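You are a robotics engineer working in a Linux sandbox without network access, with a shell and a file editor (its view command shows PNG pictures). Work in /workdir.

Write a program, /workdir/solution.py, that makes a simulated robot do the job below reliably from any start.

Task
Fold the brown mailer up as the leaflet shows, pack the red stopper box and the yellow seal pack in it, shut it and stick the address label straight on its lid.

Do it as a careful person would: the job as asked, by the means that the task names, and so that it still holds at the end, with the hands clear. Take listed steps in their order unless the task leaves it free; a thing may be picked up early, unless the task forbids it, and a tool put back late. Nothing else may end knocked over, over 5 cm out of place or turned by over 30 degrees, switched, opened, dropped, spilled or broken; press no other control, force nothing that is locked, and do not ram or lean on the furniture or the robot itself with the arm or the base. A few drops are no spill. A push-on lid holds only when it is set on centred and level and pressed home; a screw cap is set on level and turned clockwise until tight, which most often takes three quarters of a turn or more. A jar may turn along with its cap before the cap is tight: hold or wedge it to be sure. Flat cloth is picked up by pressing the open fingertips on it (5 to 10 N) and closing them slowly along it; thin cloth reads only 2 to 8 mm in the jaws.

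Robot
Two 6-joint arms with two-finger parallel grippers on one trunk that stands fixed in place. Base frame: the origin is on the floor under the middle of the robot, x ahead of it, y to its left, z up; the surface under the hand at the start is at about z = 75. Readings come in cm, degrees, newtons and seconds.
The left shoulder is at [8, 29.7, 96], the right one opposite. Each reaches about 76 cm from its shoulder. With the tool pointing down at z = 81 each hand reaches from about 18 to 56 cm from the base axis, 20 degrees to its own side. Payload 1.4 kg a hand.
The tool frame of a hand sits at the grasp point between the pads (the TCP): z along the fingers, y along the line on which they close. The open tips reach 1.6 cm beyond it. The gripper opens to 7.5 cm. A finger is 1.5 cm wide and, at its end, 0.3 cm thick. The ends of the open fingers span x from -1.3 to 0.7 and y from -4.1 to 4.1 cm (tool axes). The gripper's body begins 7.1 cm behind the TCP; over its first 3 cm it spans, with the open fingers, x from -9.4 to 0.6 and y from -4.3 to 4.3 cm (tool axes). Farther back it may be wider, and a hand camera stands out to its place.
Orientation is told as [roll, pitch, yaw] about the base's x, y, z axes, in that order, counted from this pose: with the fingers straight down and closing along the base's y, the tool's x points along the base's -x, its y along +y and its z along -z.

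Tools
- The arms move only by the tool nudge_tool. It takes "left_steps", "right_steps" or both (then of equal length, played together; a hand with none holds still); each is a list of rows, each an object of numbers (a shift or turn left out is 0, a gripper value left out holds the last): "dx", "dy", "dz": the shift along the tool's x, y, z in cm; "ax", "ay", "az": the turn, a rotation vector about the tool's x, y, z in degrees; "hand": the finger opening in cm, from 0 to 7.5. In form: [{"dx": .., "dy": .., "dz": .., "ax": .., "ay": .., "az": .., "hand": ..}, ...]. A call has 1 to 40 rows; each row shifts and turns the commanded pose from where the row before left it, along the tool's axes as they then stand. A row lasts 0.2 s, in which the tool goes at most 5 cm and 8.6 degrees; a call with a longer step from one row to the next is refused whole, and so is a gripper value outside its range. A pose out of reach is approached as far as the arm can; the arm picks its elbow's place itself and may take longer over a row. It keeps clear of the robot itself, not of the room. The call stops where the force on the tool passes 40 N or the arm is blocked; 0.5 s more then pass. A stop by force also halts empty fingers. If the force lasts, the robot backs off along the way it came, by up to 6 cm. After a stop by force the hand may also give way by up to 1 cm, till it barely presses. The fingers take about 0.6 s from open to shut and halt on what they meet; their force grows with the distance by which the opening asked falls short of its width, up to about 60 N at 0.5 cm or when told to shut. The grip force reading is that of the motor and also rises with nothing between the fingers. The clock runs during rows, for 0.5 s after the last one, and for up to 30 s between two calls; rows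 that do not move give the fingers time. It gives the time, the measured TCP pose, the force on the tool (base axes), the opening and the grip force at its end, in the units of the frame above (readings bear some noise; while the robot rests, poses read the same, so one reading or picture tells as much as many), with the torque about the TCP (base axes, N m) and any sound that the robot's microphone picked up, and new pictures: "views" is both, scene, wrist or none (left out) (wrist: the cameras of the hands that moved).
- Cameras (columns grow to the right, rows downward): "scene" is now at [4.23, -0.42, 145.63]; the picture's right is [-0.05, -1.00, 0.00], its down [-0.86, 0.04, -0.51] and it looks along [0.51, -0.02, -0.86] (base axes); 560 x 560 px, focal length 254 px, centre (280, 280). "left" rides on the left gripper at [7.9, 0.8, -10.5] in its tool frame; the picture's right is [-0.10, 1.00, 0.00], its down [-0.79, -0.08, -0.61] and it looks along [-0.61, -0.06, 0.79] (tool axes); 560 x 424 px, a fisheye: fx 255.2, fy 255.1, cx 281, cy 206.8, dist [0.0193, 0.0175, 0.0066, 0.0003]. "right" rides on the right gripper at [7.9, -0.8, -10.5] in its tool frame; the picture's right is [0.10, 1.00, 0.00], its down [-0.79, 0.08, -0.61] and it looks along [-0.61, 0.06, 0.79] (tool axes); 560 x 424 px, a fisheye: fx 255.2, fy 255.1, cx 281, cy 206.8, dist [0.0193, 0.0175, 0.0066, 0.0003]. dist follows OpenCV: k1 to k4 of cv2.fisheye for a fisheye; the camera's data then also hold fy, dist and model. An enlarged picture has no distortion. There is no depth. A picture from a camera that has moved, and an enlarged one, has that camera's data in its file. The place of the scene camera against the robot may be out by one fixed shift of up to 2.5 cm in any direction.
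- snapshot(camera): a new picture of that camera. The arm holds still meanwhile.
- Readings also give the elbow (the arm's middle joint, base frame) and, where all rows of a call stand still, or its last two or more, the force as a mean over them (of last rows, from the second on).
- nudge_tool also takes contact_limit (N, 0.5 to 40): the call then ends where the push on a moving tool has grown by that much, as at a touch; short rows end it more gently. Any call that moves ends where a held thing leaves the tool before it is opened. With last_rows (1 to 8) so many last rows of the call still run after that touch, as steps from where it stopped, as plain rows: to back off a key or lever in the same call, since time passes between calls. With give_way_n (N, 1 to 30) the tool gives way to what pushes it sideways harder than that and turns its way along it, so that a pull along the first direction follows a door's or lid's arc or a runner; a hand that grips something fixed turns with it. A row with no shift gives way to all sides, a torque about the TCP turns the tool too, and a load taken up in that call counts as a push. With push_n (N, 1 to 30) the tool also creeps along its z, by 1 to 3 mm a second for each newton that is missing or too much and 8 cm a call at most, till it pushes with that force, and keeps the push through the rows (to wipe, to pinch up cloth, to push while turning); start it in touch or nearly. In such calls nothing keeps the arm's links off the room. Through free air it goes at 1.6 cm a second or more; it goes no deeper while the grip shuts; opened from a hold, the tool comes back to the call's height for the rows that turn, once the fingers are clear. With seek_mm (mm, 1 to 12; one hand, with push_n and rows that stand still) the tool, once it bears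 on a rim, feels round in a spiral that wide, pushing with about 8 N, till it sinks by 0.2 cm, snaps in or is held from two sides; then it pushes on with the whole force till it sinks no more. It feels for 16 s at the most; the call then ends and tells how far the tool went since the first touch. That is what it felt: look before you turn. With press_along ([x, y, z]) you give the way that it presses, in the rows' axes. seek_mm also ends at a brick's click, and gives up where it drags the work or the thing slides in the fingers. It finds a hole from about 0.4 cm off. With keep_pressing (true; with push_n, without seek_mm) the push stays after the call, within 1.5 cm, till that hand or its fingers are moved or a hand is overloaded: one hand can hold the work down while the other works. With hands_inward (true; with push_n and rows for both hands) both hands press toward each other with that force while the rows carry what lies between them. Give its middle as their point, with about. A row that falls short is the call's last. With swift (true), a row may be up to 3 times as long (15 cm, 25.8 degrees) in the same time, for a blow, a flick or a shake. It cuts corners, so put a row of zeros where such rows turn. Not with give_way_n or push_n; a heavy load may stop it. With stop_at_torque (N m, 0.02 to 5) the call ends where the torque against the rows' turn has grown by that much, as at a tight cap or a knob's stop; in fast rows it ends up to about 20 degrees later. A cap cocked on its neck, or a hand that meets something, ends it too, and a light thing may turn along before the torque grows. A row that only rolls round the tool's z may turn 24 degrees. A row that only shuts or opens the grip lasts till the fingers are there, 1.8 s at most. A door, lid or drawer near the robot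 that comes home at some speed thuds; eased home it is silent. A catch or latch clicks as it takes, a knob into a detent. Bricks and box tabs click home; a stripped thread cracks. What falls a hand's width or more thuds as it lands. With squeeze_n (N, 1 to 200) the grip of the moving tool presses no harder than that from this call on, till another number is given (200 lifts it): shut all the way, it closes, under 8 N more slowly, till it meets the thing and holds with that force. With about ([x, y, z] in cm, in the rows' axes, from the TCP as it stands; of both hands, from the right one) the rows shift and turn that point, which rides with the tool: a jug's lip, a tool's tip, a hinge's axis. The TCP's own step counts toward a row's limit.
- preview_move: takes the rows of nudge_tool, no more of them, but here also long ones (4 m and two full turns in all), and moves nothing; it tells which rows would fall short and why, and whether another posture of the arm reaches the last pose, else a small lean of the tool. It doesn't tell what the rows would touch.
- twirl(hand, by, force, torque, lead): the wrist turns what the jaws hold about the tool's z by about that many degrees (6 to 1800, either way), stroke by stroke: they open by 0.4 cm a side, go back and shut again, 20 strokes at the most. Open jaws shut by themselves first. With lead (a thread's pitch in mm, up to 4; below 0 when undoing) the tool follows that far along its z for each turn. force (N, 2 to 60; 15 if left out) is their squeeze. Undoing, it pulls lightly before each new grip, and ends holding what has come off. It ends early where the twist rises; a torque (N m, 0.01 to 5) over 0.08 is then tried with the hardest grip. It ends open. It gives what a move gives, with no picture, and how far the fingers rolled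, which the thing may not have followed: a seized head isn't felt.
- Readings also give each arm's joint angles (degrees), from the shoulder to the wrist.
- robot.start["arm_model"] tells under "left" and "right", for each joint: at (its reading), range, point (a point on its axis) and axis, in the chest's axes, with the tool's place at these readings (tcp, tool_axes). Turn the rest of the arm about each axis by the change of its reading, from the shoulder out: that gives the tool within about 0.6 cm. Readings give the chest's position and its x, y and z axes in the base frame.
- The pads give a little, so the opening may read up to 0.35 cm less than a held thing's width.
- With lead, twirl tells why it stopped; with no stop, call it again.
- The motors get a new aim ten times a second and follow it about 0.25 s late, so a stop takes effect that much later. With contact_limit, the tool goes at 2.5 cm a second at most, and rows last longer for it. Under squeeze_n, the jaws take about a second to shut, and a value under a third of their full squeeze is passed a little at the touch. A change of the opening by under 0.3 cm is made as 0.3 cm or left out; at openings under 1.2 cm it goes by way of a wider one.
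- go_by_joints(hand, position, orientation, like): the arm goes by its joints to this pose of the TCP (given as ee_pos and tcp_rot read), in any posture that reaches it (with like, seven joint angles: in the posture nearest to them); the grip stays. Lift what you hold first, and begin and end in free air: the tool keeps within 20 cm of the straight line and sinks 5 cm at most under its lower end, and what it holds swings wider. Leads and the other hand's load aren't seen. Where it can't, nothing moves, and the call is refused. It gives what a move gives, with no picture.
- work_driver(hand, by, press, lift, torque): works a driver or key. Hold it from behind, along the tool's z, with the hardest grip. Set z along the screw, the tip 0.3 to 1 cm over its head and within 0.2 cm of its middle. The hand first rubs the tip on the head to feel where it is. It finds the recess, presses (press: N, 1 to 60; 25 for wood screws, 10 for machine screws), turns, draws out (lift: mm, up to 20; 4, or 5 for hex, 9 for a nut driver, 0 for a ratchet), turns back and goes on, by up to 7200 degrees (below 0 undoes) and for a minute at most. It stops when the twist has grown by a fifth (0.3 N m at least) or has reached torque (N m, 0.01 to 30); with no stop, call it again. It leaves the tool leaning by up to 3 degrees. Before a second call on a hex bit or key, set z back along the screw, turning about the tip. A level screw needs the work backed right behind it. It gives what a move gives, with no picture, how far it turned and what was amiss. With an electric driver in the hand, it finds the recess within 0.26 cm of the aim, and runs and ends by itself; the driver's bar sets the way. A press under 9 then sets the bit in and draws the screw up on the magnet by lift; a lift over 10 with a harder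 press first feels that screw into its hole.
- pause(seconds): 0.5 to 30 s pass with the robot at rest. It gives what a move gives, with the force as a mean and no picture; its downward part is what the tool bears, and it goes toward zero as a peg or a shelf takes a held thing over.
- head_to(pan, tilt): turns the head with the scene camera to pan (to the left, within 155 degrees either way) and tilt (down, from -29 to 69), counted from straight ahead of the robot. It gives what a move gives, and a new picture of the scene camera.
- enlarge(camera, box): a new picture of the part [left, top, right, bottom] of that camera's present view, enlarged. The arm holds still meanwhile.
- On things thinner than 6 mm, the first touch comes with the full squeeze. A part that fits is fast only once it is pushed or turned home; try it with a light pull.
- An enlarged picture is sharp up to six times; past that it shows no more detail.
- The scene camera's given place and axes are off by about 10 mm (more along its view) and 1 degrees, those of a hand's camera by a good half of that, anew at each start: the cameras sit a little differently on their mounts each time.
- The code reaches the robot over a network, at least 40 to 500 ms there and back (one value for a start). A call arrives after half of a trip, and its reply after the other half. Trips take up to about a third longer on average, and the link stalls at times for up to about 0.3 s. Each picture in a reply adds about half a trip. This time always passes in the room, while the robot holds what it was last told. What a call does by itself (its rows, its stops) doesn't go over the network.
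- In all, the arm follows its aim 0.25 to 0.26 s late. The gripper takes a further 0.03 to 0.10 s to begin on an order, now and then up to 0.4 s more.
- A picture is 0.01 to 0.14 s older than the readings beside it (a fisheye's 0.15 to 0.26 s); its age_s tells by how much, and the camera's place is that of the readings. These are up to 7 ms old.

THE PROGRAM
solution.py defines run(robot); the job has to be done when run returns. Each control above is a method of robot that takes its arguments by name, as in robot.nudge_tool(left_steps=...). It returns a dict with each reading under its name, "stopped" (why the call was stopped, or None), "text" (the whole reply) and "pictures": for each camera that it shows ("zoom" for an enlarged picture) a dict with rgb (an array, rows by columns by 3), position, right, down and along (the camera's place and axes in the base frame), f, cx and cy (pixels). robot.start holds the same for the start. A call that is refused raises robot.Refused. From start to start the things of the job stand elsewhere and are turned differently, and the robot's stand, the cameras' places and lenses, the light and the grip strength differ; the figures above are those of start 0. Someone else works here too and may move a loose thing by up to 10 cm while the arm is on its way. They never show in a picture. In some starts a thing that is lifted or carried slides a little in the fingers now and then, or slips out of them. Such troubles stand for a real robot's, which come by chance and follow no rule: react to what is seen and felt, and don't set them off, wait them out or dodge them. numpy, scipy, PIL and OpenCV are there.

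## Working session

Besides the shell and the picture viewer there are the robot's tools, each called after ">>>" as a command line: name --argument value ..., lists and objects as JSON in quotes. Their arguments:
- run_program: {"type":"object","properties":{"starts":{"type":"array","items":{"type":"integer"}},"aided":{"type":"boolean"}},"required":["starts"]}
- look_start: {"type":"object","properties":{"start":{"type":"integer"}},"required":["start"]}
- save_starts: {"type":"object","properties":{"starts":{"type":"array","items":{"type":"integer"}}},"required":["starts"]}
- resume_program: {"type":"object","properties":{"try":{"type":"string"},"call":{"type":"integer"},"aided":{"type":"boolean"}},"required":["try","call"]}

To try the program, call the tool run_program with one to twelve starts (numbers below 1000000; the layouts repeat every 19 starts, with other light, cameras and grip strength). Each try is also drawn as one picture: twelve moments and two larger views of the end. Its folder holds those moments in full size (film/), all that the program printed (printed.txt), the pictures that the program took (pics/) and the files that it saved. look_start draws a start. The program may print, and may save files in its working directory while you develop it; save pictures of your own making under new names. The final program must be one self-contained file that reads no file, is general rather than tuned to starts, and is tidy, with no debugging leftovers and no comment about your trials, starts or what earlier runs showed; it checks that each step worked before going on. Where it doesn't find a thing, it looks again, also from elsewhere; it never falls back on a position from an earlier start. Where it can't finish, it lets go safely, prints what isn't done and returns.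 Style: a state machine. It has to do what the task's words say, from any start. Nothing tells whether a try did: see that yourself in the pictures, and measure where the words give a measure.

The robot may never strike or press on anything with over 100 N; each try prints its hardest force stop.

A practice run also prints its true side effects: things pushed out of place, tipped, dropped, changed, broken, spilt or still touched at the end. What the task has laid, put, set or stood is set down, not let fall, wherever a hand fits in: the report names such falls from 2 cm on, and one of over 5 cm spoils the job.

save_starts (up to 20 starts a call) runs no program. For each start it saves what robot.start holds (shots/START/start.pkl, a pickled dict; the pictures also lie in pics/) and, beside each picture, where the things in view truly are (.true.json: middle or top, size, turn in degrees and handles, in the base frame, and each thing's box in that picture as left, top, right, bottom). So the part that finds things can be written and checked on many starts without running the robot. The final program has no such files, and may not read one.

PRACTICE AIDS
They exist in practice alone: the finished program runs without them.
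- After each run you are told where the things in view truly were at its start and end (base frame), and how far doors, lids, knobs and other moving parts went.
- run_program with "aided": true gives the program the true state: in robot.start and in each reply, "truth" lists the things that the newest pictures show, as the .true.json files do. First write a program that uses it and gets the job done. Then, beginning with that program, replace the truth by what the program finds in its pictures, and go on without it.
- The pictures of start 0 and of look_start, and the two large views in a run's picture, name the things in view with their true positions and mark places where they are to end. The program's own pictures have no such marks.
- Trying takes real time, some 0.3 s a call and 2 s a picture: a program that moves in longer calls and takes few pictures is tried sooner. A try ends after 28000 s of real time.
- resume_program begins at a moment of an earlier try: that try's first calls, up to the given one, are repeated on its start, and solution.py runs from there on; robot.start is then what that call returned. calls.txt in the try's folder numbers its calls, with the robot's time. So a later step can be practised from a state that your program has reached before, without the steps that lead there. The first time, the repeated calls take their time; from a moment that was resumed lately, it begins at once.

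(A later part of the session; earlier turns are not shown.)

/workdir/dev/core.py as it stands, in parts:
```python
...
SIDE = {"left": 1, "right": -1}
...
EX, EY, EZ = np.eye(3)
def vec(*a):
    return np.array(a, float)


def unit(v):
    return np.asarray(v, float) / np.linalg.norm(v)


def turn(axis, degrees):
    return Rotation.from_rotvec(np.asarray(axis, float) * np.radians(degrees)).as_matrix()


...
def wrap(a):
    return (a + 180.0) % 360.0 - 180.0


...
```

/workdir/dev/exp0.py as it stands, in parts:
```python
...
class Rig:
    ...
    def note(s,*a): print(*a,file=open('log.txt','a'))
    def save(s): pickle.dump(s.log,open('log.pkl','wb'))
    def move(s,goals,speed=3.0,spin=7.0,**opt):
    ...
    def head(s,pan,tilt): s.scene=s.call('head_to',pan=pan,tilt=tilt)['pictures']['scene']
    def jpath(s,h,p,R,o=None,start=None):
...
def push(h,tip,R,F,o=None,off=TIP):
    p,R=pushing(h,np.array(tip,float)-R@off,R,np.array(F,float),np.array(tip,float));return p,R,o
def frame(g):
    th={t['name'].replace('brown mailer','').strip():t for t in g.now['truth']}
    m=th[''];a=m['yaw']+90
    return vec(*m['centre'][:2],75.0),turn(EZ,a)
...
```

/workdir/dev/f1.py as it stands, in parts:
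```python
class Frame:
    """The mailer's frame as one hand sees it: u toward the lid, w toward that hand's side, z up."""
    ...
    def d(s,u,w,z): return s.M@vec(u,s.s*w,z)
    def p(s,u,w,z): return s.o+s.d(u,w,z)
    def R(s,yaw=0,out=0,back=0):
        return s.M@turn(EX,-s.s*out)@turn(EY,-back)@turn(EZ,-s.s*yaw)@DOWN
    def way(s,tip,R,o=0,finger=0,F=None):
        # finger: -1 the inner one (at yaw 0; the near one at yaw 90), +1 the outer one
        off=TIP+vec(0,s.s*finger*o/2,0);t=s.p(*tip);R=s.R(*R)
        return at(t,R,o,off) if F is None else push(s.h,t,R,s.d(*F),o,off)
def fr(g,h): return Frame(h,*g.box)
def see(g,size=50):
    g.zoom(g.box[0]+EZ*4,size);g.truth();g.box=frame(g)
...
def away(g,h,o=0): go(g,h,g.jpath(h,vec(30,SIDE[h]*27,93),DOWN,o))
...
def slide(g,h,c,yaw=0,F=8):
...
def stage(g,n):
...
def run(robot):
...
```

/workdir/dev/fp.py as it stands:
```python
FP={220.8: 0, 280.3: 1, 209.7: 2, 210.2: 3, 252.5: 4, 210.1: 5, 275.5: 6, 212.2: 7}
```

```bash
cd /workdir/dev; cat f1.py
```

```text
class Frame:
    """The mailer's frame as one hand sees it: u toward the lid, w toward that hand's side, z up."""
    def __init__(s,h,o,M): s.h,s.o,s.M,s.s=h,o,M,SIDE[h]
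    def d(s,u,w,z): return s.M@vec(u,s.s*w,z)
    def p(s,u,w,z): return s.o+s.d(u,w,z)
    def R(s,yaw=0,out=0,back=0):
        return s.M@turn(EX,-s.s*out)@turn(EY,-back)@turn(EZ,-s.s*yaw)@DOWN
    def way(s,tip,R,o=0,finger=0,F=None):
        # finger: -1 the inner one (at yaw 0; the near one at yaw 90), +1 the outer one
        off=TIP+vec(0,s.s*finger*o/2,0);t=s.p(*tip);R=s.R(*R)
        return at(t,R,o,off) if F is None else push(s.h,t,R,s.d(*F),o,off)
def fr(g,h): return Frame(h,*g.box)
def see(g,size=50):
    g.zoom(g.box[0]+EZ*4,size);g.truth();g.box=frame(g)
def angle(g,n): return ([t['now'] for t in g.now['truth'] if t['name']=='brown mailer '+n and 'now' in t]+[90])[0]
def go(g,h,ways,**k): return g.move({h:ways},**k)
def rise(g,h,dz=14,o=None):
    p,R=g.pose(h);go(g,h,[(p,R,None),(p+EZ*dz,R,o)],speed=2)
def away(g,h,o=0): go(g,h,g.jpath(h,vec(30,SIDE[h]*27,93),DOWN,o))
def press(g,h,u,w,R,F=15,o=0,high=12):
    f=fr(g,h)
    go(g,h,g.jpath(h,*f.way((u,w,high),R,o))+[f.way((u,w,1.5),R,o)])
    go(g,h,[f.way((u,w,.25),R,o),f.way((u,w,.25),R,o,F=(0,0,-F))],speed=.6)
def arc(r,a,n=0):
    a=np.radians(a);return r*np.cos(a)+n*np.sin(a),r*np.sin(a)-n*np.cos(a)
def back_ear(g,h):
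    f=fr(g,h);k=OTHER[h];U=8.5;b=P_['earback']
    press(g,k,U,5.5,(0,15,b))
    go(g,h,g.jpath(h,*f.way((U,16.4,9),(0,7,b),7.5,1))+[f.way((U,16.4,1.3),(0,7,b),7.5,1)])
    go(g,h,[f.way((U,16.4,0),(0,7,b),7.5,1,(0,0,-3)),f.way((U,15.1,0),(0,7,b),7.5,1,(0,-5,-3))],speed=.5)
    W=[]
    for a in (7,14,21,28,35,42):
        w,z=arc(5.6,a);fw,fz=arc(-5,a,-1)
        W.append(f.way((U,9.48+w,z+.3),(0,7-.6*a,b),7.5,1,(0,fw,fz)))
    go(g,h,W,speed=.6)
    go(g,h,[f.way((U,15.2,5),(0,-15,b),7.5,1),f.way((U,17,6),(0,7,b),7.5,1),f.way((U,17.3,4),(0,35,b),0),f.way((U,16.6,1.2),(0,35,b),0)])
    see(g)
    W=[f.way((U,16,.3),(0,35,b)),f.way((U,13.7,.4),(0,35,b))]
    for a in range(20,171,15):
        w,z=arc(4.2,a,.3);fw,fz=arc(0,a,-1.5)
        W.append(f.way((U,9.48+w,z+.12),(0,35-max(0,a-110)*.5,b),F=(0,fw,fz)))
    W.append(f.way((U,5.5,.8),(0,5,b),F=(0,0,-3)))
    go(g,h,W,speed=1);see(g)
    go(g,h,[f.way((U,6,3),(0,5,b)),f.way((U,9,5),(0,10,b)),f.way((U,11,9),(0,10,b))],speed=1.5)
    rise(g,k,10);see(g)
def front_wall(g,h):
    f=fr(g,h);k=OTHER[h];V=P_['V'];Y=P_['Y'];t=P_['out']
    press(g,k,4.5,P_['HV'],(P_['HY'],P_['HO'],0))
    go(g,h,g.jpath(h,*f.way((-14.5,V,9),(90,t,9),3.5,-1))+[f.way((-14.5,V,1.3),(90,t,9),3.5,-1)])
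    go(g,h,[f.way((-14.5,V,0),(90,t,9),3.5,-1,(0,0,-3)),f.way((-13.15,V,0),(90,t,9),3.5,-1,(6,0,-3))],speed=.5)
    W=[]
    for a in (7,14,21,28,35,42):
        u,z=arc(7,a);fu,fz=arc(-6,a,-1.5)
        W.append(f.way((-6.15-u,V,z+.3),(90,t,9-.4*a),3.5,-1,(-fu,0,fz)))
    go(g,h,W,speed=.6);see(g)
    L=P_['wallback']
    go(g,h,[f.way((-13.2,V,5.5),(90,t,0),3.5,-1),f.way((-15,V,6),(90,t,9),3.5,-1),f.way((-15,V,4),(90,t,L),0),f.way((-14.3,V,1.2),(90,t,L),0)])
    see(g)
    W=[f.way((-13.8,V,.3),(90,t,L)),f.way((-12.2,V,.5),(90,t,L))]
    E=P_['E']
    for a in range(20,171,15):
        u,z=arc(P_['r'],a,.3);fu,fz=arc(0,a,-1.5-a/60);x=np.clip((a-60)/70,0,1)
        W.append(f.way((-6.15-u,V+x*P_['dV'],z+.12),(90+x*(Y-90),t+x*(P_['O2']-t),L+(E-L)*min(1,a/90)),F=(-fu,0,fz)))
    V+=P_['dV'];t=P_['O2']
    W.append(f.way((-6.15+P_['r']-.2,V,.6),(Y,t,E),F=(0,0,-7)))
    go(g,h,W,speed=1);see(g)
    go(g,h,[f.way((-2,V,3),(Y,t,E)),f.way((-5,V,5.5),(Y,t,30)),f.way((-8,V,8),(Y,t,20)),f.way((-8,V+8,13),(Y,t,10))],speed=1.5)
    see(g)
def pinch_front(g,h):
    f=fr(g,h);R=(90,20,0)
    go(g,h,g.jpath(h,*f.way((-6.3,6,11),R,4.5))+[f.way((-6.3,6,3.5),R,4.5)])
    go(g,h,[f.way((-6.3,6,3.5),R,0)],squeeze_n=30)
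    go(g,h,[f.way((-6.3,6,3.5),R,0,F=(0,0,-4))],speed=.5)
def unpinch(g,h,o=5,dz=7):
    p,R=g.pose(h);go(g,h,[(p,R,None),(p,R,o),(p+EZ*dz,R,o)],speed=2)
def front_ear(g,h):
    f=fr(g,h);R=(90,20,0);Z=3.8
    go(g,h,g.jpath(h,*f.way((-9,14.5,10),R,0))+[f.way((-9,13.8,Z),R,0)])
    W=[]
    for a in (0,20,40,60,80):
        w,u=arc(3.9,a,.8+a/80)
        W.append(f.way((-6.15+u,9.48+w,Z),R,0))
    W+=[f.way((-2.6,11,Z),R,o,1) for o in (2,4,6)]
    W+=[f.way((-2.6,9,Z),R,6,1),f.way((-3,7.8,Z),R,5.5,1),f.way((-3.8,6.8,Z),R,4,1)]
    go(g,h,W,speed=1);see(g)
    go(g,h,[f.way((-6.15+.2+o/8,6.5,Z),R,o) for o in (3,2,1)]+[f.way((-6.1,6.5,Z),R,0)],speed=1,squeeze_n=20)
    go(g,h,[f.way((-6.1,6.5,Z),R,0,F=(0,0,-4))],speed=.5);see(g)
def unear(g,h):
    f=fr(g,h);R=(90,20,0);Z=3.8
    go(g,h,[f.way((-6.1,6.5,Z),R,0),f.way((-5,7,Z),R,3),f.way((-4.5,8.5,Z+1),R,5.5),f.way((-4.5,11,Z+2),R,5.5),f.way((-4.5,12,10),R,5.5)],speed=1.5)
def carry(g,h,c,yaw=0,speed=1.5):
    o,M=g.box;T=turn(EZ,yaw)@M.T;p,R=g.cmd[h];o1=vec(*c,75)
    go(g,h,[(o1+T@(p-o),T@R,None)],speed=speed);g.box=(o1,turn(EZ,yaw))
def slide(g,h,c,yaw=0,F=8):
    R=(0,0,14);press(g,h,0,0,R,F=F,o=7.5)
    p0,R0=g.pose(h);o,M=g.box;T=turn(EZ,yaw)@M.T;o1=vec(*c,75);p1=o1+T@(p0-o);R1=T@R0
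    aim=p1.copy()
    for k in range(3):
        d=(p1-g.pose(h)[0])*vec(1,1,0)
        if np.linalg.norm(d)<.6: break
        if k: aim+=d
        go(g,h,[pushing(h,aim,R1,-F*EZ+unit(d)*F*.45,aim+R1@TIP)+(None,)],speed=1)
    g.box=(o1,turn(EZ,yaw));rise(g,h,12)
def grip_ear(g,h,a,b):
    f=fr(g,h);u,z=arc(4.2,a,-4.0);R=f.R(0,0,b);p=f.p(6.15+u,9.48,z+.12)
    go(g,h,g.jpath(h,p+EZ*6,R,4)+[(p,R,4)]);go(g,h,[(p,R,0)],squeeze_n=200)
    return g.pose(h)+(a,)
def turn_ear(g,h,grip,angles,F=6):
    f=fr(g,h);p,R,a0=grip;c=f.p(6.15,9.48,.12);W=[]
    for a in angles:
        T=turn(g.box[1]@-EY,a-a0);M=.66*(min(a,14)+.42*max(0,a-14))
        W.append(pushing(h,c+T@(p-c),T@R,-F*EZ,c+f.d(-M/F,0,0))+(None,))
    go(g,h,W,speed=.8,spin=4)
def back_wall(g,h):
    k=OTHER[h];b=P_['b0']
    away(g,h);G=grip_ear(g,k,0,b);turn_ear(g,k,G,[0,15,30,44]);see(g)
    G=grip_ear(g,h,angle(g,'back wall'),b);turn_ear(g,h,G,[G[2]]);unpinch(g,k,3,0)
    f=fr(g,k);p,R=g.cmd[k];go(g,k,[(p-R[:,2]*7,R,3),(p-R[:,2]*7+f.d(-3,10,3),f.R(0,10,20),3)]);see(g)
    aim=P_['aim'];turn_ear(g,h,G,np.linspace(G[2],aim,5));box=g.box;see(g)
    for i in range(3):
        a=angle(g,'back wall')
        if abs(a-P_['aim'])<1.5: break
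        aim+=P_['aim']-a;now=g.box;g.box=box;turn_ear(g,h,G,[aim]);see(g)
def tip_up(g,k,a):
    f=fr(g,k);T=turn(f.d(1,0,0),-a*f.s);c=f.p(0,9.8,0);p,R=g.cmd[k]
    return (c+T@(p-c),T@R,None)
def side(g,h):
    f=fr(g,h);k=OTHER[h];U=-.5;b=P_['sb'];keep=g.cmd[k]+(None,)
    f.o=f.o+f.d(0,P_['ew'],P_['ez'])
    go(g,h,g.jpath(h,*f.way((U,27,8),(0,40,b),0)))
    go(g,k,[tip_up(g,k,12)],speed=.5,spin=3)
    go(g,h,[f.way((U,26,2.5),(0,40,b),0),f.way((U,22.4,3),(0,40,b),0)],speed=1.5)
    go(g,k,[keep],speed=.5,spin=3);g.zoom(f.o,60);g.truth()
    W=[f.way((U,w,z),(0,t,b),o,-1,(0,-fw,fz)) for w,z,t,o,fw,fz in ((19.7,7.4,42,2,.7,.7),(15.8,10.5,45,5,1.3,0),(12,11.3,45,6.7,1.5,-.5),(8.7,11,45,6.7,1.7,-1))]
    go(g,h,W,speed=1);g.zoom(f.o,40);g.truth()
    N=P_['N']
    for seg in (((5.2,45,6.7),),((5,27,6.1),),((4.4,8,5.2),),((3.2,0,3.8),(2.8,0,2.4),(2.6,0,1.4))):
        go(g,h,[f.way((U,10,z),(0,t,b),o,1,(0,-N,-2)) for z,t,o in seg],speed=.8,squeeze_n=40);g.zoom(f.o,40);g.truth()
    go(g,h,[f.way((U,9.5,2.6),(0,0,b),0,F=(0,-1,-3))]);go(g,h,[f.way((U,9.5,2.6),(0,0,b),0,F=(0,0,-8))]);see(g,40)
P_=dict(earback=4,b0=-2,pin=8,sb=22,N=4,ew=0,ez=0,aim=88,wallback=22,V=3,Y=90,out=14,HV=1,HY=25,HO=20,E=35,r=5.3,dV=0,O2=14)
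def stage(g,n):
    if n==0: away(g,'left');slide(g,'right',(43,3));away(g,'right');see(g)
    if n==1: front_wall(g,'right');rise(g,'left',12);away(g,'left');see(g)
    if n==2:
        pinch_front(g,'right');front_ear(g,'left');unpinch(g,'right');front_ear(g,'right');unear(g,'left');away(g,'left')
        carry(g,'right',(35.5,0));unear(g,'right');away(g,'right');see(g)
    if n==3: back_ear(g,'left');back_ear(g,'right');see(g)
    if n==4: back_wall(g,'right')
    if n==5: side(g,'left')
    if n==6: unpinch(g,'right',3,8);side(g,'right');unpinch(g,'right',3,8);unpinch(g,'left',3,8);see(g)
def dragtest(g,h,R,o,F,d):
    g.note('-- drag',R,o,F,d);press(g,h,0,0,R,F=F,o=o,high=4);p0,R0=g.pose(h);d=vec(*d,0)
    go(g,h,[pushing(h,p0+d*k,R0,-F*EZ+unit(d)*F*.6,p0+d*k+R0@TIP)+(None,) for k in (0,1)],speed=.8);see(g)
    rise(g,h,3)
def run(robot):
    V=FP[robot.start['pictures']['scene']['f']]
    g=Rig(robot);g.head(0,62);g.box=frame(g)
    try:
        if V==0:
            away(g,'left')
            dragtest(g,'right',(0,0,0),7.5,12,(0,4));dragtest(g,'right',(0,0,0),7.5,12,(-4,0))
            dragtest(g,'right',(0,0,14),7.5,20,(0,-4));dragtest(g,'right',(0,0,0),0,12,(4,0))
            dragtest(g,'right',(0,0,25),7.5,12,(-4,0));dragtest(g,'right',(0,0,-10),7.5,12,(0,4))
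            dragtest(g,'right',(0,25,10),0,12,(0,-4));dragtest(g,'right',(0,0,0),7.5,4,(4,0))
        if V==1:
            away(g,'left')
            for n in (3,4,5,6): g.note('== stage',n);stage(g,n)
    finally: g.save()
```

```bash
cd /workdir/dev; cat sim.py t4.py dry.py guard.py lg.sh sh.sh mont.py
```

```text
"""Own rough replica of robot + blank, same call interface as the real robot."""
import mujoco, numpy as np, cv2
from core import *
from guard import body_room,arm_room
T=.25
def prism(name,pts,z0=-T/2,z1=T/2):
    v=[(a/100,b/100,z/100) for a,b in pts for z in (z0,z1)]
    return '<mesh name="%s" vertex="%s"/>'%(name,' '.join('%g %g %g'%p for p in v))
def rect(u0,u1,v0,v1): return [(u0,v0),(u1,v0),(u1,v1),(u0,v1)]
def panels():
    P={}  # name: parent, hinge point(u,v), axis, outline, hinge length
    P['front wall']=('',(-6.15,0),(0,1,0),rect(-13.15,-6.3,-9.5,9.5),19)
    P['back wall']=('',(6.15,0),(0,-1,0),rect(6.3,13.23,-9.5,9.5),19)
    P['lid']=('back wall',(13.23,0),(0,-1,0),rect(13.3,25.24,-8.7,8.7),17.4)
    P['tuck flap']=('lid',(25.24,0),(0,-1,0),[(25.3,-8.25),(29.6,-8.25),(31.1,-7.6),(31.8,-6.05),(31.8,6.05),(31.1,7.6),(29.6,8.25),(25.3,8.25)],16.5)
    for h,s in SIDE.items():
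        m=lambda L:[(a,s*b) for a,b in L]
        ear=[(6.8,9.55),(6.5,14.75),(6.8,15.1),(11.4,15.1),(12.8,12.65),(13,9.55)]
        P[h+' front ear']=('front wall',(-9,s*9.48),(s,0,0),m([(-a,b) for a,b in ear]),6.5)
        P[h+' back ear']=('back wall',(9,s*9.48),(s,0,0),m(ear),6.5)
        P[h+' outer wall']=('',(0,s*9.83),(s,0,0),m(rect(-6.27,6.27,9.9,16.92)),12.3)
        P[h+' wall top']=(h+' outer wall',(0,s*16.92),(s,0,0),m(rect(-5.85,5.85,17.05,17.47)),11.7)
        P[h+' inner wall']=(h+' wall top',(0,s*17.6),(s,0,0),m([(-5.85,17.7),(5.85,17.7),(5.55,24.35),(-5.55,24.35)]),11.7)
        P[h+' lid wing']=('lid',(19,s*8.7),(s,0,0),m([(13.5,8.75),(14.1,10.7),(15.3,12.2),(16.9,13.7),(18.6,14.85),(22.4,14.85),(24.55,8.75)]),11)
    return P
P=panels()
def f3(v,k=100): return ' '.join('%g'%(x/k) for x in v)
class Sim:
    class Refused(Exception): pass
    def __init__(s,c=(36,0),yaw=0,mu=.75,mut=.75,kk=.02,back=14,items=(),extra='',seed=0,err=0,hi=175,load=0):
        s.back=back;s.set=np.zeros(len(P));s.snap=.3;rng=np.random.default_rng(seed);A=[];names=[]
        def body(n):
            par,hp,ax,out,L=P[n];pp=P[par][1] if par else (0,0);id=n.replace(' ','_')
            A.append(prism(id,[(a-hp[0],b-hp[1]) for a,b in out]))
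            top=115 if ('wall top' in n or 'inner' in n) else hi
            return '<body name="%s" pos="%s"><joint name="%s" axis="%s" stiffness="%g" damping="%g" armature="2e-5" range="-90 %g"/><geom class="card" type="mesh" mesh="%s"/>%s</body>'%(id,f3((hp[0]-pp[0],hp[1]-pp[1],0)),id,f3(ax,1),kk*L,kk*L*.02,top,id,''.join(body(k) for k in P if P[k][0]==n)+('<site name="%stab" pos="%s"/>'%(n.split()[0],f3((0,SIDE[n.split()[0]]*7.05,0))) if 'inner' in n else ''))
        blank='<body name="blank" pos="%s" euler="0 0 %g"><freejoint/><geom class="card" type="box" size="%s"/>%s</body>'%(f3((c[0],c[1],75.125)),yaw,f3((6.15,9.75,T/2)),''.join(body(k) for k in P if P[k][0]=='')+''.join('<site name="%sslot" pos="%s"/>'%(h,f3((0,sg*9.15,.04))) for h,sg in SIDE.items()))
        arms='';act='';eq=''.join('<connect site1="%stab" site2="%sslot" active="false" solref=".01 1"/>'%(h,h) for h in SIDE)
        sec=[(1.6,-.5,.5,.15),(1.5,-.68,.6,.26),(-1.2,-3.4,.6,.75),(-5.9,-8.1,.6,2.8),(-7.1,-9.3,.6,2.8)]
        for sg in (1,-1):
            for nm,idx in (('a',(0,1,2)),('b',(2,3,4))):
                v=[(x,sg*y,sec[i][0]) for i in idx for x in sec[i][1:3] for y in ((.04,.04+sec[i][3]) if i==0 else (0,sec[i][3]))]
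                A.append('<mesh name="f%s%d" vertex="%s"/>'%(nm,sg+1,' '.join(f3(p) for p in v)))
        for h,sg in SIDE.items():
            steps=((6,30*sg,96),(2,0,0),(0,0,26.4),(-6,0,24.5),(0,0,7.4),(0,0,0));hs=(-sg*EZ,EY,EY,EY,-sg*EX,EY)
            ct='contype="%d" conaffinity="%d"'%((2,5) if sg>0 else (4,3))
            G=['','<geom type="capsule" fromto="0 0 0.05 0 0 .264" size=".035" %s rgba=".9 .9 .9 1" mass="1"/>'%ct,'<geom type="capsule" fromto="-.06 0 0.02 -.06 0 .245" size=".033" %s rgba=".9 .9 .9 1" mass="1"/>'%ct,'<geom type="capsule" fromto="0 0 0 0 0 .074" size=".038" %s rgba=".3 .3 .3 1" mass=".4"/>'%ct,'','']
            x=''
            for i in range(6):
                x+='<body name="%s%d" pos="%s" gravcomp="1"><inertial pos="0 0 %g" mass="%g" diaginertia=".002 .002 .002"/><joint name="%s%d" axis="%s" armature="%g" damping="%g" frictionloss="%g"/>%s'%(h,i,f3(steps[i]),(0,.13,.12,.04,0,0)[i],(.3,1.2,1,.4,.3,.1)[i],h,i,f3(hs[i],1),.03 if i<3 else .003,6 if i<3 else .7,.45 if i<3 else .06,G[i])
                act+='<position joint="%s%d" kp="%g"/>'%(h,i,STIFFNESS[i])
            R=axes(-sg*EY,EX)@from_rotvec(rng.normal(0,1,3)*2*err);q=Rotation.from_matrix(R).as_quat(scalar_first=True)
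            col='rgba="%s 1"'%('.35 .35 .55' if sg>0 else '.35 .5 .35')
            x+='<body name="%s" pos="%s" quat="%s" gravcomp="1">'%(h,f3(vec(4.4,-16.63*sg,0)+rng.normal(0,1,3)*.15*err),f3(q,1))
            x+='<geom name="%s body" type="box" pos="%s" size="%s" mass=".3" %s %s/>'%(h,f3((-4.4,0,-8.4)),f3((5,4.3,1.3)),ct,col)
            x+='<geom name="%s motor" type="capsule" fromto="%s %s" size=".03" mass=".3" %s %s/>'%(h,f3((-4.4,0,-11)),f3((-4.4,0,-17)),ct,col)
            x+='<geom name="%s stalk" type="capsule" fromto="%s %s" size=".007" mass=".01" %s %s/>'%(h,f3((0,0,-11)),f3((8.5,.8*sg,-11.5)),ct,col)
            x+='<geom name="%s cam" type="box" pos="%s" euler="0 -37 0" size="%s" mass=".03" %s %s/>'%(h,f3((8.7,.8*sg,-11.5)),f3((1.8,1.8,1.5)),ct,col)
            for k in (1,-1):
                x+='<body gravcomp="1"><joint name="%sf%d" type="slide" axis="0 %d 0" range="0 .0375" damping="300" armature="1"/>'%(h,k+1,k)+''.join('<geom name="%s finger%s%d" type="mesh" mesh="f%s%d" mass=".03" friction="%g .003 .0001" condim="4" priority="1" %s %s/>'%(h,n,k+1,n,k+1,mu,ct,col) for n in 'ab')+'</body>'
            arms+=x+'</body>'*7
            act+='<position joint="%sf2" kp="48000" forcerange="-120 120"/>'%h
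            eq+='<joint joint1="%sf0" joint2="%sf2" solref=".004 1"/>'%(h,h)
        xml='''<mujoco><option timestep="0.001" cone="elliptic" impratio="10" integrator="implicitfast"/><default><geom solref=".004 1" solimp=".98 .995 .001" friction="%g"/><default class="card"><geom density="%g" rgba=".8 .6 .35 1"/></default></default><asset>%s</asset><worldbody><geom name="table" type="plane" pos="0 0 .75" size="1 1 .1" rgba=".6 .6 .62 1"/>%s%s%s</worldbody><equality>%s</equality><actuator>%s</actuator></mujoco>'''%(mut,160,''.join(A),blank,arms,extra,eq,act)
        s.m=m=mujoco.MjModel.from_xml_string(xml);s.d=d=mujoco.MjData(m)
        m.body_mass[m.body('blank').id]+=load
        s.adr=np.array([m.joint(n.replace(' ','_')).qposadr[0] for n in P])
        s.j={h:np.array([m.joint('%s%d'%(h,i)).qposadr[0] for i in range(6)]) for h in SIDE}
        s.a={'left':0,'right':7};s.cmd={};s.open={};s.frames=[];s.film=0;s.touch={};s.view=dict(az=200,el=35,size=50)
        for h,sg in SIDE.items(): s.put(h,vec(28,25*sg,97),DOWN,7.5)
        s.start=s.reply()
    def put(s,h,p,R,o):
        q=np.radians(joints_for(h,p,R)[0]);d=s.d;d.qpos[s.j[h]]=q;d.ctrl[s.a[h]:s.a[h]+7]=np.r_[q,o/200]
        for k in (0,2): d.qpos[s.m.joint('%sf%d'%(h,k)).qposadr[0]]=o/200
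        s.cmd[h]=(p,R);s.open[h]=o;mujoco.mj_forward(s.m,d)
    def fold(s,**k):
        for n,a in k.items():
            for i,name in enumerate(P):
                if name.endswith(n.replace('_',' ')): s.d.qpos[s.adr[i]]=np.radians(a[0] if type(a)==tuple else a);s.set[i]=s.m.qpos_spring[s.adr[i]]=np.radians(a[1] if type(a)==tuple else a)
        mujoco.mj_forward(s.m,s.d);s.start=s.reply()
    def run(s,t,to=None):
        m,d=s.m,s.d;n=max(1,int(round(t/.02)));c0=d.ctrl.copy();y=np.radians(s.back)
        for i in range(n):
            if to is not None:
                d.ctrl[:]=c0+(to-c0)*(i+1)/n
            mujoco.mj_step(m,d,20)
            q=d.qpos[s.adr];r0=m.qpos_spring[s.adr];ex=np.maximum(0,np.abs(q-r0)-y-s.set*.724)*.58;m.qpos_spring[s.adr]=r0+np.sign(q-r0)*ex;s.set+=ex
            for k,(h,sg) in enumerate(SIDE.items()):
                if not d.eq_active[k] and np.linalg.norm(d.site(h+'tab').xpos-d.site(h+'slot').xpos)<s.snap/100: d.eq_active[k]=1;s.touch['CLICK',h]=1
            if i%5==0:
                f=np.zeros(6)
                for k in range(d.ncon):
                    c=d.contact[k];a,b=[m.geom(g).name or m.body(m.geom_bodyid[g]).name for g in c.geom]
                    if any(m.geom_contype[g]>1 for g in c.geom):
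                        mujoco.mj_contactForce(m,d,k,f);key=tuple(sorted(x[:-1] if 'finger' in x else x for x in (a,b)));s.touch[key]=max(s.touch.get(key,0),f[0])
    def reply(s):
        d=s.d;r={'time':round(d.time,1),'stopped':None,'text':'','pictures':{}}
        for h in SIDE:
            q=np.degrees(d.qpos[s.j[h]]);pts,dirs,p,R=chain(h,q)
            J=np.c_[np.cross(dirs,(p-pts)/100),dirs];w=np.linalg.lstsq(J,STIFFNESS*(np.radians(q)-d.ctrl[s.a[h]:s.a[h]+6]),rcond=None)[0]
            r.update({h+'_ee_pos':list(np.round(p,2)),h+'_tcp_rot':list(to_rpy(R)),h+'_ft_force':np.round(w[:3],1).tolist(),h+'_moment':np.round(w[3:],2).tolist(),h+'_opening':round(200*d.joint(h+'f2').qpos[0],2),h+'_grasp_force':0})
        b=d.body('blank');R=b.xmat.reshape(3,3)
        r['truth']=[dict(name='brown mailer',centre=np.round(b.xpos*100,1).tolist(),yaw=round(np.degrees(np.arctan2(R[1,0],R[0,0]))-90),tilt=round(np.degrees(np.arccos(min(1,R[2,2])))))]+[dict(name='brown mailer '+n,now=np.degrees(d.qpos[a])) for n,a in zip(P,s.adr)]
        return r
    def nudge_tool(s,left_steps=None,right_steps=None,squeeze_n=None,**k):
        rows={h:r for h,r in (('left',left_steps),('right',right_steps)) if r};short={}
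        if squeeze_n:
            for h in rows: s.m.actuator_forcerange[s.a[h]+6]=np.array([-2,2])*min(60,squeeze_n)
        for i in range(len(next(iter(rows.values())))):
            to=s.d.ctrl.copy();t=.2
            for h,rr in rows.items():
                w=rr[i];p,R=s.cmd[h];dp=vec(*[w.get(k,0) for k in ('dx','dy','dz')]);dr=vec(*[w.get(k,0) for k in ('ax','ay','az')])
                if np.linalg.norm(dp)>5 or np.linalg.norm(dr)>8.6: raise s.Refused('long row')
                p=p+R@dp;R=R@from_rotvec(dr);q,room=joints_for(h,p,R)
                if room<-2: short[h+' hand out of reach']=(np.round(p,1).tolist(),np.round(q).tolist());continue
                s.cmd[h]=(p,R);to[s.a[h]:s.a[h]+6]=np.radians(q)
                if 'hand' in w:
                    o=w['hand']
                    if o!=s.open[h] and not dp.any() and not dr.any(): t=.8
                    s.open[h]=o;s.d.ctrl[s.a[h]+6]=to[s.a[h]+6]=o/200 if o>0 else -.002
            if i%2==0 or i==len(rr)-1:
                for h in rows:
                    d,k=body_room(h,*s.cmd[h])
                    if d<0: key=('!GUARD '+h,'-'.join(k));s.touch[key]=max(s.touch.get(key,0),-d*10+.3)
                d,k=arm_room(s.cmd['left'],s.cmd['right'],s.open['left'],s.open['right'])
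                if d<2: key=('!ARMS','-'.join(k));s.touch[key]=max(s.touch.get(key,0),(2-d)*10+.3)
            s.run(t,to)
            if s.film and i%s.film==0: s.shot()
            if short: break
        s.run(.5);r=s.reply();r.update(short);return r
    def pause(s,seconds): s.run(seconds);return s.reply()
    def head_to(s,**k):
        r=s.reply();r['pictures']['scene']=dict(position=vec(4,0,146),right=-EY,down=vec(-.86,0,-.51),along=vec(.51,0,-.86),f=250,cx=280,cy=280);return r
    def enlarge(s,**k): s.shot();return s.reply()
    def draw(s,az=200,el=35,size=50,at=None,n=330):
        m,d=s.m,s.d;c=(d.body('blank').xpos*100+EZ*6) if at is None else np.array(at,float)
        a,e=np.radians([az,el]);w=-vec(np.cos(a)*np.cos(e),np.sin(a)*np.cos(e),np.sin(e));r=unit(np.cross(w,EZ));dn=np.cross(w,r)
        D=150;g=(np.arange(n)/n-.5)*size/D;V=w+g[None,:,None]*r+g[:,None,None]*dn;V=V.reshape(-1,3);V/=np.linalg.norm(V,axis=1)[:,None]
        gid=np.zeros(n*n,np.int32);dist=np.zeros(n*n);N=np.zeros(n*n*3)
        mujoco.mj_multiRay(m,d,(c-w*D)/100,V.ravel(),None,1,-1,gid,dist,N,n*n,10)
        sh=.55+.45*np.abs(N.reshape(-1,3)@unit(vec(-.3,.45,.85)));im=(m.geom_rgba[gid,:3]*sh[:,None]*255).reshape(n,n,3);G=gid.reshape(n,n)
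        im[(G!=np.roll(G,1,0))|(G!=np.roll(G,1,1))]*=.55
        return np.ascontiguousarray(im.astype(np.uint8))
    def shot(s,label='',**k):
        im=s.draw(**{**s.view,**k});cv2.putText(im,'%.1f %s'%(s.d.time,label),(3,12),0,.42,(255,255,0));s.frames.append(im)
    def sheet(s,cols=4,sl=slice(None),out='/tmp/a.png'):
        F=s.frames[sl];F=F+[np.zeros_like(F[0])]*(-len(F)%cols)
        cv2.imwrite(out,np.vstack([np.hstack(F[i:i+cols]) for i in range(0,len(F),cols)])[:,:,::-1])
    def state(s):
        import copy
        return dict(qpos=s.d.qpos.copy(),ctrl=s.d.ctrl.copy(),eq=s.d.eq_active.copy(),spring=s.m.qpos_spring.copy(),set=s.set.copy(),cmd=dict(s.cmd),open=dict(s.open),fr=s.m.actuator_forcerange.copy(),t=s.d.time)
    def restore(s,a):
        s.d.qpos[:]=a['qpos'];s.d.qvel[:]=0;s.d.ctrl[:]=a['ctrl'];s.d.eq_active[:]=a['eq'];s.m.qpos_spring[:]=a['spring'];s.set=a['set'].copy();s.cmd=dict(a['cmd']);s.open=dict(a['open']);s.m.actuator_forcerange[:]=a['fr'];s.d.time=a['t']
        mujoco.mj_forward(s.m,s.d);s.start=s.reply()
    def touched(s):
        t=', '.join('%s|%s %.0f'%(a,b,f) for (a,b),f in s.touch.items() if f>.2);s.touch={};return t
# t4.py FILE first last [k=v ...]: run stages in the replica, from the saved state of the stage before
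import sys,os
from sim import *
exec(open('exp0.py').read());exec(open(sys.argv[1]).read())
O=dict(c=(36,0),yaw=0,tag='a',v=0,cols=4,film=0,az=200,el=35,size=50,sl=slice(None));K={}
for a in sys.argv[4:]:
    k,v=a.split('=');v=v if k=='tag' else eval(v)
    (O if k in O else P_ if k in P_ else K)[k]=v
S=Sim(c=O['c'],yaw=O['yaw'],**K);S.view=dict(az=O['az'],el=O['el'],size=O['size']);S.film=O['film']
first,last=int(sys.argv[2]),int(sys.argv[3])
if first: S.restore(pickle.load(open('/tmp/st_%s%d.pkl'%(O['tag'],first-1),'rb')))
Rig.note=lambda s,*a:print(*a,'#',S.touched()) if (a[0]=='   T' or O['v']) else None
g=Rig(S);g.cmd=dict(S.cmd);g.head(0,65);g.box=frame(g)
for n in range(first,last+1):
    print('== stage',n,'t %.0f'%S.d.time);stage(g,n);pickle.dump(S.state(),open('/tmp/st_%s%d.pkl'%(O['tag'],n),'wb'))
if S.frames: S.sheet(O['cols'],O['sl'])
import sys
from core import *
from guard import body_room,arm_room
class Dry:
    class Refused(Exception): pass
    def __init__(s,c,yaw,cmd=None):
        s.c,s.yaw=c,yaw;s.cmd=cmd or {h:(vec(30,27*k,93),DOWN) for h,k in SIDE.items()};s.open={h:0 for h in SIDE};s.n=0;s.reset();s.start=s.reply()
    def reset(s): s.worst={'reach':(99,''),'body':(99,''),'arms':(99,'')}
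    def low(s,k,d,w):
        if d<s.worst[k][0]: s.worst[k]=(d,'%s@%d'%(w,s.n))
    def reply(s):
        r={'time':0,'stopped':None,'pictures':{'scene':dict(position=vec(4,0,146),right=-EY,down=vec(-.86,0,-.51),along=vec(.51,0,-.86),f=250,cx=280,cy=280)}}
        for h in SIDE: r.update({h+'_ee_pos':s.cmd[h][0],h+'_tcp_rot':to_rpy(s.cmd[h][1]),h+'_ft_force':[0,0,0],h+'_opening':s.open[h]})
        r['truth']=[dict(name='brown mailer',centre=[*s.c,75.1],yaw=s.yaw-90,tilt=0)];return r
    def nudge_tool(s,left_steps=None,right_steps=None,**k):
        rows={h:r for h,r in (('left',left_steps),('right',right_steps)) if r};s.n+=1;N=len(next(iter(rows.values())))
        for i in range(N):
            for h,rr in rows.items():
                w=rr[i];p,R=s.cmd[h];s.cmd[h]=(p+R@vec(*[w.get(k,0) for k in ('dx','dy','dz')]),R@from_rotvec(vec(*[w.get(k,0) for k in ('ax','ay','az')])));s.open[h]=w.get('hand',s.open[h])
            if i%3==0 or i==N-1:
                for h in rows:
                    q,room=joints_for(h,*s.cmd[h]);m=np.minimum(q-JOINT_LOW,JOINT_HIGH-q);s.low('reach',room,h[0]+(' q%d'%m.argmin() if m.min()==room else ' len'))
                    d,k=body_room(h,*s.cmd[h]);s.low('body',d,h[0]+' '+'-'.join(k))
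                d,k=arm_room(s.cmd['left'],s.cmd['right'],s.open['left'],s.open['right']);s.low('arms',d-2,'-'.join(k))
        return s.reply()
    def pause(s,**k):
        if hasattr(s,'g'): o,M=s.g.box;s.c=o[:2];s.yaw=np.degrees(np.arctan2(M[1,0],M[0,0]))
        return s.reply()
    head_to=enlarge=pause
    def report(s):
        t='  '.join('%s %5.1f %-16s'%(k,*v) for k,v in s.worst.items());s.reset();s.n=0;return t
if __name__=='__main__':
    import itertools
    exec(open('exp0.py').read());exec(open(sys.argv[1]).read());Rig.note=lambda s,*a:None
    K={a.split('=')[0]:eval(a.split('=')[1]) for a in sys.argv[4:]};K={k:v if type(v)==list else [v] for k,v in K.items()}
    for combo in itertools.product(*K.values()):
        O=dict(c=(40,3),yaw=0);O.update(zip(K,combo));P_.update(O);S=Dry(O['c'],O['yaw']);g=Rig(S);g.head(0,65);g.box=frame(g);S.g=g
        for n in range(int(sys.argv[2]),int(sys.argv[3])+1):
            stage(g,n);print(*combo,'| st',n,S.report())
from fitg import parts,segd
from core import *
def feats(h,poses):
    A=parts(h,poses);n=len(poses);F={};s=SIDE[h]
    rep=lambda *a:np.tile(vec(*a),(n,1))
    B=dict(trunk=(rep(0,0,20),rep(0,0,140)),base=(rep(6,30*s,86),rep(6,30*s,96)),upper=A['upper'])
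    t=np.linspace(0,1,5)[:,None,None]
    for a in A:
        if a=='upper': continue
        g=a.rstrip('12')
        def put(b,d): F[g,b]=np.minimum(F.get((g,b),1e9),d)
        for b in B:
            if not (a=='fore' and b=='upper'): put(b,segd(*A[a],*B[b]))
        p=A[a][0]+t*(A[a][1]-A[a][0]);dx=p[...,0]-13.5;dz=p[...,2]-84
        put('deck',(np.hypot(np.maximum(dx,0),np.maximum(dz,0))+np.minimum(np.maximum(dx,dz),0)).min(0))
    return F
if __name__=='__main__':
    import pickle,re,collections
    ok=[];bad=[]
    for W,r in pickle.load(open('../runs/016_start9/prev.pkl','rb')):
        ms=re.findall(r'(left|right) hand would fall short: row (\d+)[^(]*\(row \d+: ([^;]*);',r)
        n=len(W['left']);first=min([int(m[1]) for m in ms]+[n+1])
        ok+=W['left'][max(7,first-6):first-1]
        if ms and 'body' in ms[0][2] and first>8: bad.append(W['left'][first-1])
    Fo,Fb=feats('left',ok),feats('left',bad)
    lo={k:np.percentile(Fo[k],.3) for k in Fo};m=np.array([Fb[k]-lo[k] for k in Fo]);K=list(Fo);c=collections.Counter(m.argmin(0))
    for i,n in c.most_common(): print(K[i],n,'least ok %.1f'%lo[K[i]],np.round(np.percentile(m[i][m.argmin(0)==i],[0,25,50,75,100]),1))
    un=np.where(m.min(0)>2.5)[0];print(len(un))
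    for i in un[:14]: print(np.round(bad[i][0]),np.round(to_rpy(bad[i][1])),np.round(joints_for('left',*bad[i])[0]))
LIM={('f','deck'):4.3,('b','deck'):6.3,('cam','deck'):4.5,('w','deck'):4.8,('link','deck'):7,('fore','deck'):9,('motor','deck'):7,('cam','base'):8,('f','base'):9.3,('b','base'):9.3,('w','base'):9.3,('link','base'):10,('cam','upper'):6.2,('f','upper'):8,('w','upper'):8,('b','upper'):8,('motor','upper'):9.5,('link','upper'):9.2}
def body_room(h,p,R):
    F=feats(h,[(p,R)]);k=min(LIM,key=lambda k:F[k][0]-LIM[k]);return F[k][0]-LIM[k],k
RAD=dict(upper=3.5,fore=3.5,link=3.8,motor=3,cam=2.3,f=1,w=1,b=1.3)
def arm_room(L,R,ol=7.5,orr=7.5):
    A,B=parts('left',[L],ol),parts('right',[R],orr);ka,kb=list(A),list(B)
    a=np.array([A[k][:,0] for k in ka]);b=np.array([B[k][:,0] for k in kb]);i,j=np.meshgrid(range(len(ka)),range(len(kb)),indexing='ij');i,j=i.ravel(),j.ravel()
    r=np.array([RAD[k.rstrip('12')] for k in ka]);d=segd(a[i,0],a[i,1],b[j,0],b[j,1])-r[i]-r[j];m=d.argmin();return d[m],(ka[i[m]],kb[j[m]])
#!/bin/bash
# lg.sh RUNPREFIX [from-pattern]
f=$(ls -d /workdir/runs/$1* | head -1)/log.txt
sed -n "/${2:-.}/,\$p" $f | sed 's/left /L/g; s/right /R/g; s/front /f/g; s/back /b/g; s/ wall//g; s/  */ /g; s/\[ /[/g; s/, / /g; s/ room.*//'
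sed 's/left /L/g; s/right /R/g; s/front /f/g; s/back /b/g; s/ wall//g; s/finger[ab]/F/g; s/left_/L/g; s/right_/R/g; s/_wall//g; s/Lwall top/Ltop/; s/Rwall top/Rtop/; s/, / /g; s/  */ /g' | cut -c1-${1:-230}
import sys,glob
from PIL import Image,ImageDraw
def mont(files,out='/tmp/a.png',cols=3,size=560):
    rows=(len(files)+cols-1)//cols
    ims=[Image.open(f).convert('RGB') for f in files]
    ims=[i.resize((size,int(size*i.height/i.width)),Image.LANCZOS) for i in ims]
    hh=max(i.height for i in ims)
    W=Image.new('RGB',(cols*size,rows*hh))
    for i,(f,im) in enumerate(zip(files,ims)):
        ImageDraw.Draw(im).text((3,3),f.split('/')[-1][:-4],fill=(255,255,0))
        W.paste(im,(i%cols*size,i//cols*hh))
    W.save(out)
if __name__=='__main__':
    run=sorted(glob.glob('/workdir/runs/%03d_*'%int(sys.argv[1])))[0]
    f=sorted(glob.glob(run+'/pics/*%s.png'%sys.argv[2]))
    print(len(f))
    f=eval('f[%s]'%sys.argv[3]) if ',' not in sys.argv[3] else [f[i] for i in eval(sys.argv[3])]
    mont(f,cols=int(sys.argv[4]) if len(sys.argv)>4 else 3,size=int(sys.argv[5]) if len(sys.argv)>5 else 560)
```

View /workdir/start0/pics/000_scene.png

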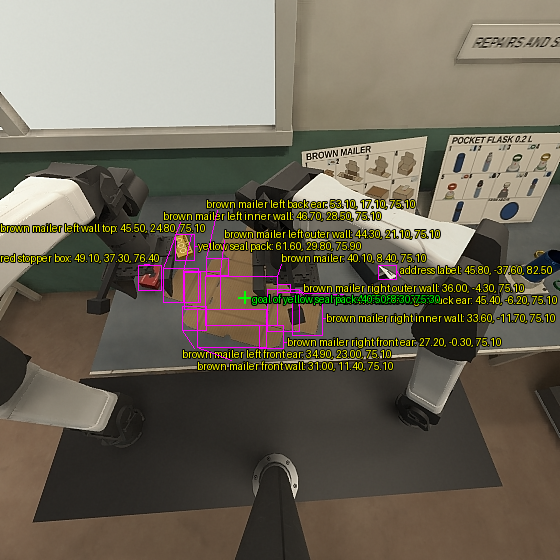

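```bash
cd /workdir/dev; python - <<'E'
s=open('f1.py').read()
a=s.index('def slide(');b=s.index('def grip_ear')
s=s[:a]+'''def pegs(g,c,yaw=0,sg=1):
    o,M=g.box;F={h:fr(g,h) for h in SIDE};U={'left':sg,'right':-sg};R=(0,6,6)
    W=lambda h,d,z,f=None:F[h].way((U[h]*(6.9+d),15.4+d,z),R,0,F=f)
    g.move({h:g.jpath(h,*W(h,1.5,8))[-1:]+[W(h,1.5,1.3)] for h in SIDE})
    g.move({h:[W(h,1.5,0,(0,0,-3)),W(h,0,0,(-U[h]*3,-3,-3))] for h in SIDE},speed=.5)
    o1=vec(*c,75);a=wrap(yaw-np.degrees(np.arctan2(M[1,0],M[0,0])));n=int(max(abs(a)/8,np.linalg.norm(o1-o)/3))+1;ways={h:[] for h in SIDE}
    for k in range(1,n+1):
        for h in SIDE:
            f=Frame(h,o+(o1-o)*k/n,turn(EZ,a*k/n)@M);tip=f.p(U[h]*6.9,15.4,0);d=unit(tip-F[h].p(U[h]*6.9,15.4,0));F[h]=f
            ways[h].append(push(h,tip,f.R(*R),f.d(-U[h]*2,-2,-3)+d*2.5,0))
    g.move(ways,speed=1);see(g)
    g.move({h:[W(h,1,0),W(h,1.5,8)] for h in SIDE},speed=2);see(g)
'''+s[b:]
s=s.replace("if n==0: away(g,'left');slide(g,'right',(43,3));away(g,'right');see(g)","if n==0: away(g,'left');away(g,'right');pegs(g,(42.5,2));away(g,'right');away(g,'left');see(g)")
a=s.index('def dragtest')
s=s[:a]+'''def run(robot):
    V=FP[robot.start['pictures']['scene']['f']]
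    g=Rig(robot);g.head(0,62);g.box=frame(g)
    try:
        if V==1: away(g,'left')
        for n in ((0,1,2),(3,4,5,6))[V]: g.note('== stage',n);stage(g,n)
    finally: g.save()
'''
open('f1.py','w').write(s)
E
time python t4.py f1.py 0 2 tag=c yaw=5 | ./sh.sh 260
```

```text
== stage 0 t 0
 T 7 M [36.8 0.1 75.1] -86 0 # LF|table 15 RF|table 4 RF|Router 11 LF|Louter 1 LF|Lback_ear 3 RF|Rfront_ear 3
 T 9 M [36.8 0.1 75.1] -86 0 # LF|table 4
 T 12 M [36.8 0.1 75.1] -86 0 # 
== stage 1 t 17
 T 18 M [36.8 0.1 75.1] -86 0; fwall 41 # blank|LF 15 !GUARD right|b-deck 7 RF|table 8 front|RF 6
 T 20 M [36.8 0.1 75.1] -86 0; fwall 15 # blank|LF 15 front|RF 5 !GUARD right|w-deck 6 !GUARD right|b-deck 40
 T 22 M [36.8 0.1 75.1] -86 0; fwall 164; Lfear -12; Rfear -12 # !GUARD right|b-deck 39 blank|LF 16 front|RF 19
 T 24 M [36.8 0.1 75.1] -86 0; fwall 87 # blank|LF 16 front|RF 18
 T 27 M [36.8 0.1 75.1] -86 0; fwall 87 # blank|LF 15
== stage 2 t 51
 T 33 M [36.4 -0.0 75.1] -86 0; fwall 90; Lfear 130 # front|RF 9 front|RF 19 LF|Lfront_ear 8 !ARMS|b2-b1 3
 T 36 M [36.5 -0.1 75.1] -86 0; fwall 90; Lfear 180 # !ARMS|b2-b1 6 front|RF 12 front|RF 12 LF|Lfront_ear 13 front|LF 8 front|LF 7 LF|Lfront_ear 4
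 T 40 M [36.6 -0.1 75.1] -85 0; fwall 91; Lfear 180; Rfear 135 # !ARMS|b2-b1 6 front|LF 7 front|LF 8 front|RF 6 front|RF 5 LF|Lfront_ear 6 LF|Lfront_ear 5 !ARMS|b2-w1 2 RF|Rfront_ear 6
 T 43 M [36.6 -0.1 75.1] -86 0; fwall 90; Lfear 180; Rfear 180 # front|LF 6 front|LF 6 LF|Lfront_ear 5 LF|Lfront_ear 4 RF|Rfront_ear 6 front|RF 13 front|RF 5 RF|Rfront_ear 3
 T 49 M [35.0 3.3 75.1] -91 0; fwall 87; Lfear 96; Rfear 96 # !ARMS|b2-b1 2 front|LF 4 front|LF 4 front|RF 11 front|RF 9 LF|Lfront_ear 5 LF|Lfront_ear 2 RF|Rfront_ear 16 RF|Rfront_ear 4
real	0m40.443s
user	0m39.758s
sys	0m0.178s
```

```bash
cd /workdir/dev; time python t4.py f1.py 0 0 tag=c yaw=5 v=1 film=3 az=270 el=15 size=36 sl='slice(6,18)' | ./sh.sh 200
```

```text
== stage 0 t 0
2 Lt 0.9 at [29.99 26.91 93.11] err [-0.01 -0.09 0.11] [-0. -0.1 0. ] F [0.1 -1.0 0.9] o -0.15 room 24 # 
3 Rt 1.8 at [ 29.99 -26.91 93.11] err [-0.01 0.09 0.11] [ 0. -0.1 -0. ] F [0.1 1.0 0.9] o -0.15 room 24 # 
4 Lt 4.1 at [42.7 17.8 77.95] err [-0.01 0.08 0.07] [ 0.2 0.1 -0. ] F [0.8 0.0 0.4] o -0.15 room 54 # 
4 Rt 4.1 at [ 29.02 -17.79 78. ] err [ 0.07 -0.04 0.12] [-0.1 -0.1 -0. ] F [0.3 -0.3 1.3] o -0.15 room 41 # 
5 Lt 8.0 at [41.45 16.34 76.65] err [2.57 1.33 0.7 ] [ 2.4 -5.1 0.8] F [5.4 3.7 3.4] o -0.15 room 57 # LF|table 15 RF|table 4 RF|Router 3 LF|Louter 1 LF|Lback_ear 2 RF|Rfront_ear 2
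5 Rt 8.0 at [ 31.21 -15.7 76.82] err [-1.7 -1.42 -0.16] [-2.9 3.5 -0. ] F [-3.7 -4.3 3.9] o -0.15 room 45 # 
6 Lt 10.9 at [47.42 16.5 76.62] err [-1.78 -0.39 0.72] [-0.6 3.8 -0.2] F [-5.8 0.0 3.7] o -0.15 room 41 # LF|table 13 RF|Rfront_ear 3 LF|Lback_ear 3 LF|Louter 1 RF|Router 11
6 Rt 10.9 at [ 39.15 -11.51 77.39] err [0.06 0.05 0.13] [ 0.3 -0.3 0.2] F [-2.2 -1.3 0.7] o -0.15 room 61 # 
 T 7 M [36.8 0.1 75.1] -86 0 # 
8 Lt 13.0 at [50.74 18.9 84.48] err [ 0.01 -0.17 -0.1 ] [-0.1 -0.1 -0. ] F [-1.7 -0.2 -0.7] o -0.15 room 28 # LF|table 4
8 Rt 13.0 at [ 33.88 -14.97 84.45] err [-0.05 0.1 -0.13] [0.1 0.1 0. ] F [-0.5 0.5 -1.0] o -0.15 room 49 # 
 T 9 M [36.8 0.1 75.1] -86 0 # 
10 Rt 14.7 at [ 29.94 -26.87 92.87] err [-0.06 0.13 -0.13] [ 0.1 0.2 -0.1] F [-0.0 0.9 -1.0] o -0.15 room 24 # 
11 Lt 17.0 at [29.98 26.84 93.01] err [-0.02 -0.16 0.01] [-0.2 0.3 0. ] F [2.3 -1.2 0.9] o -0.15 room 24 # 
 T 12 M [36.8 0.1 75.1] -86 0 # 
real	0m8.343s
user	0m8.397s
sys	0m0.092s
```

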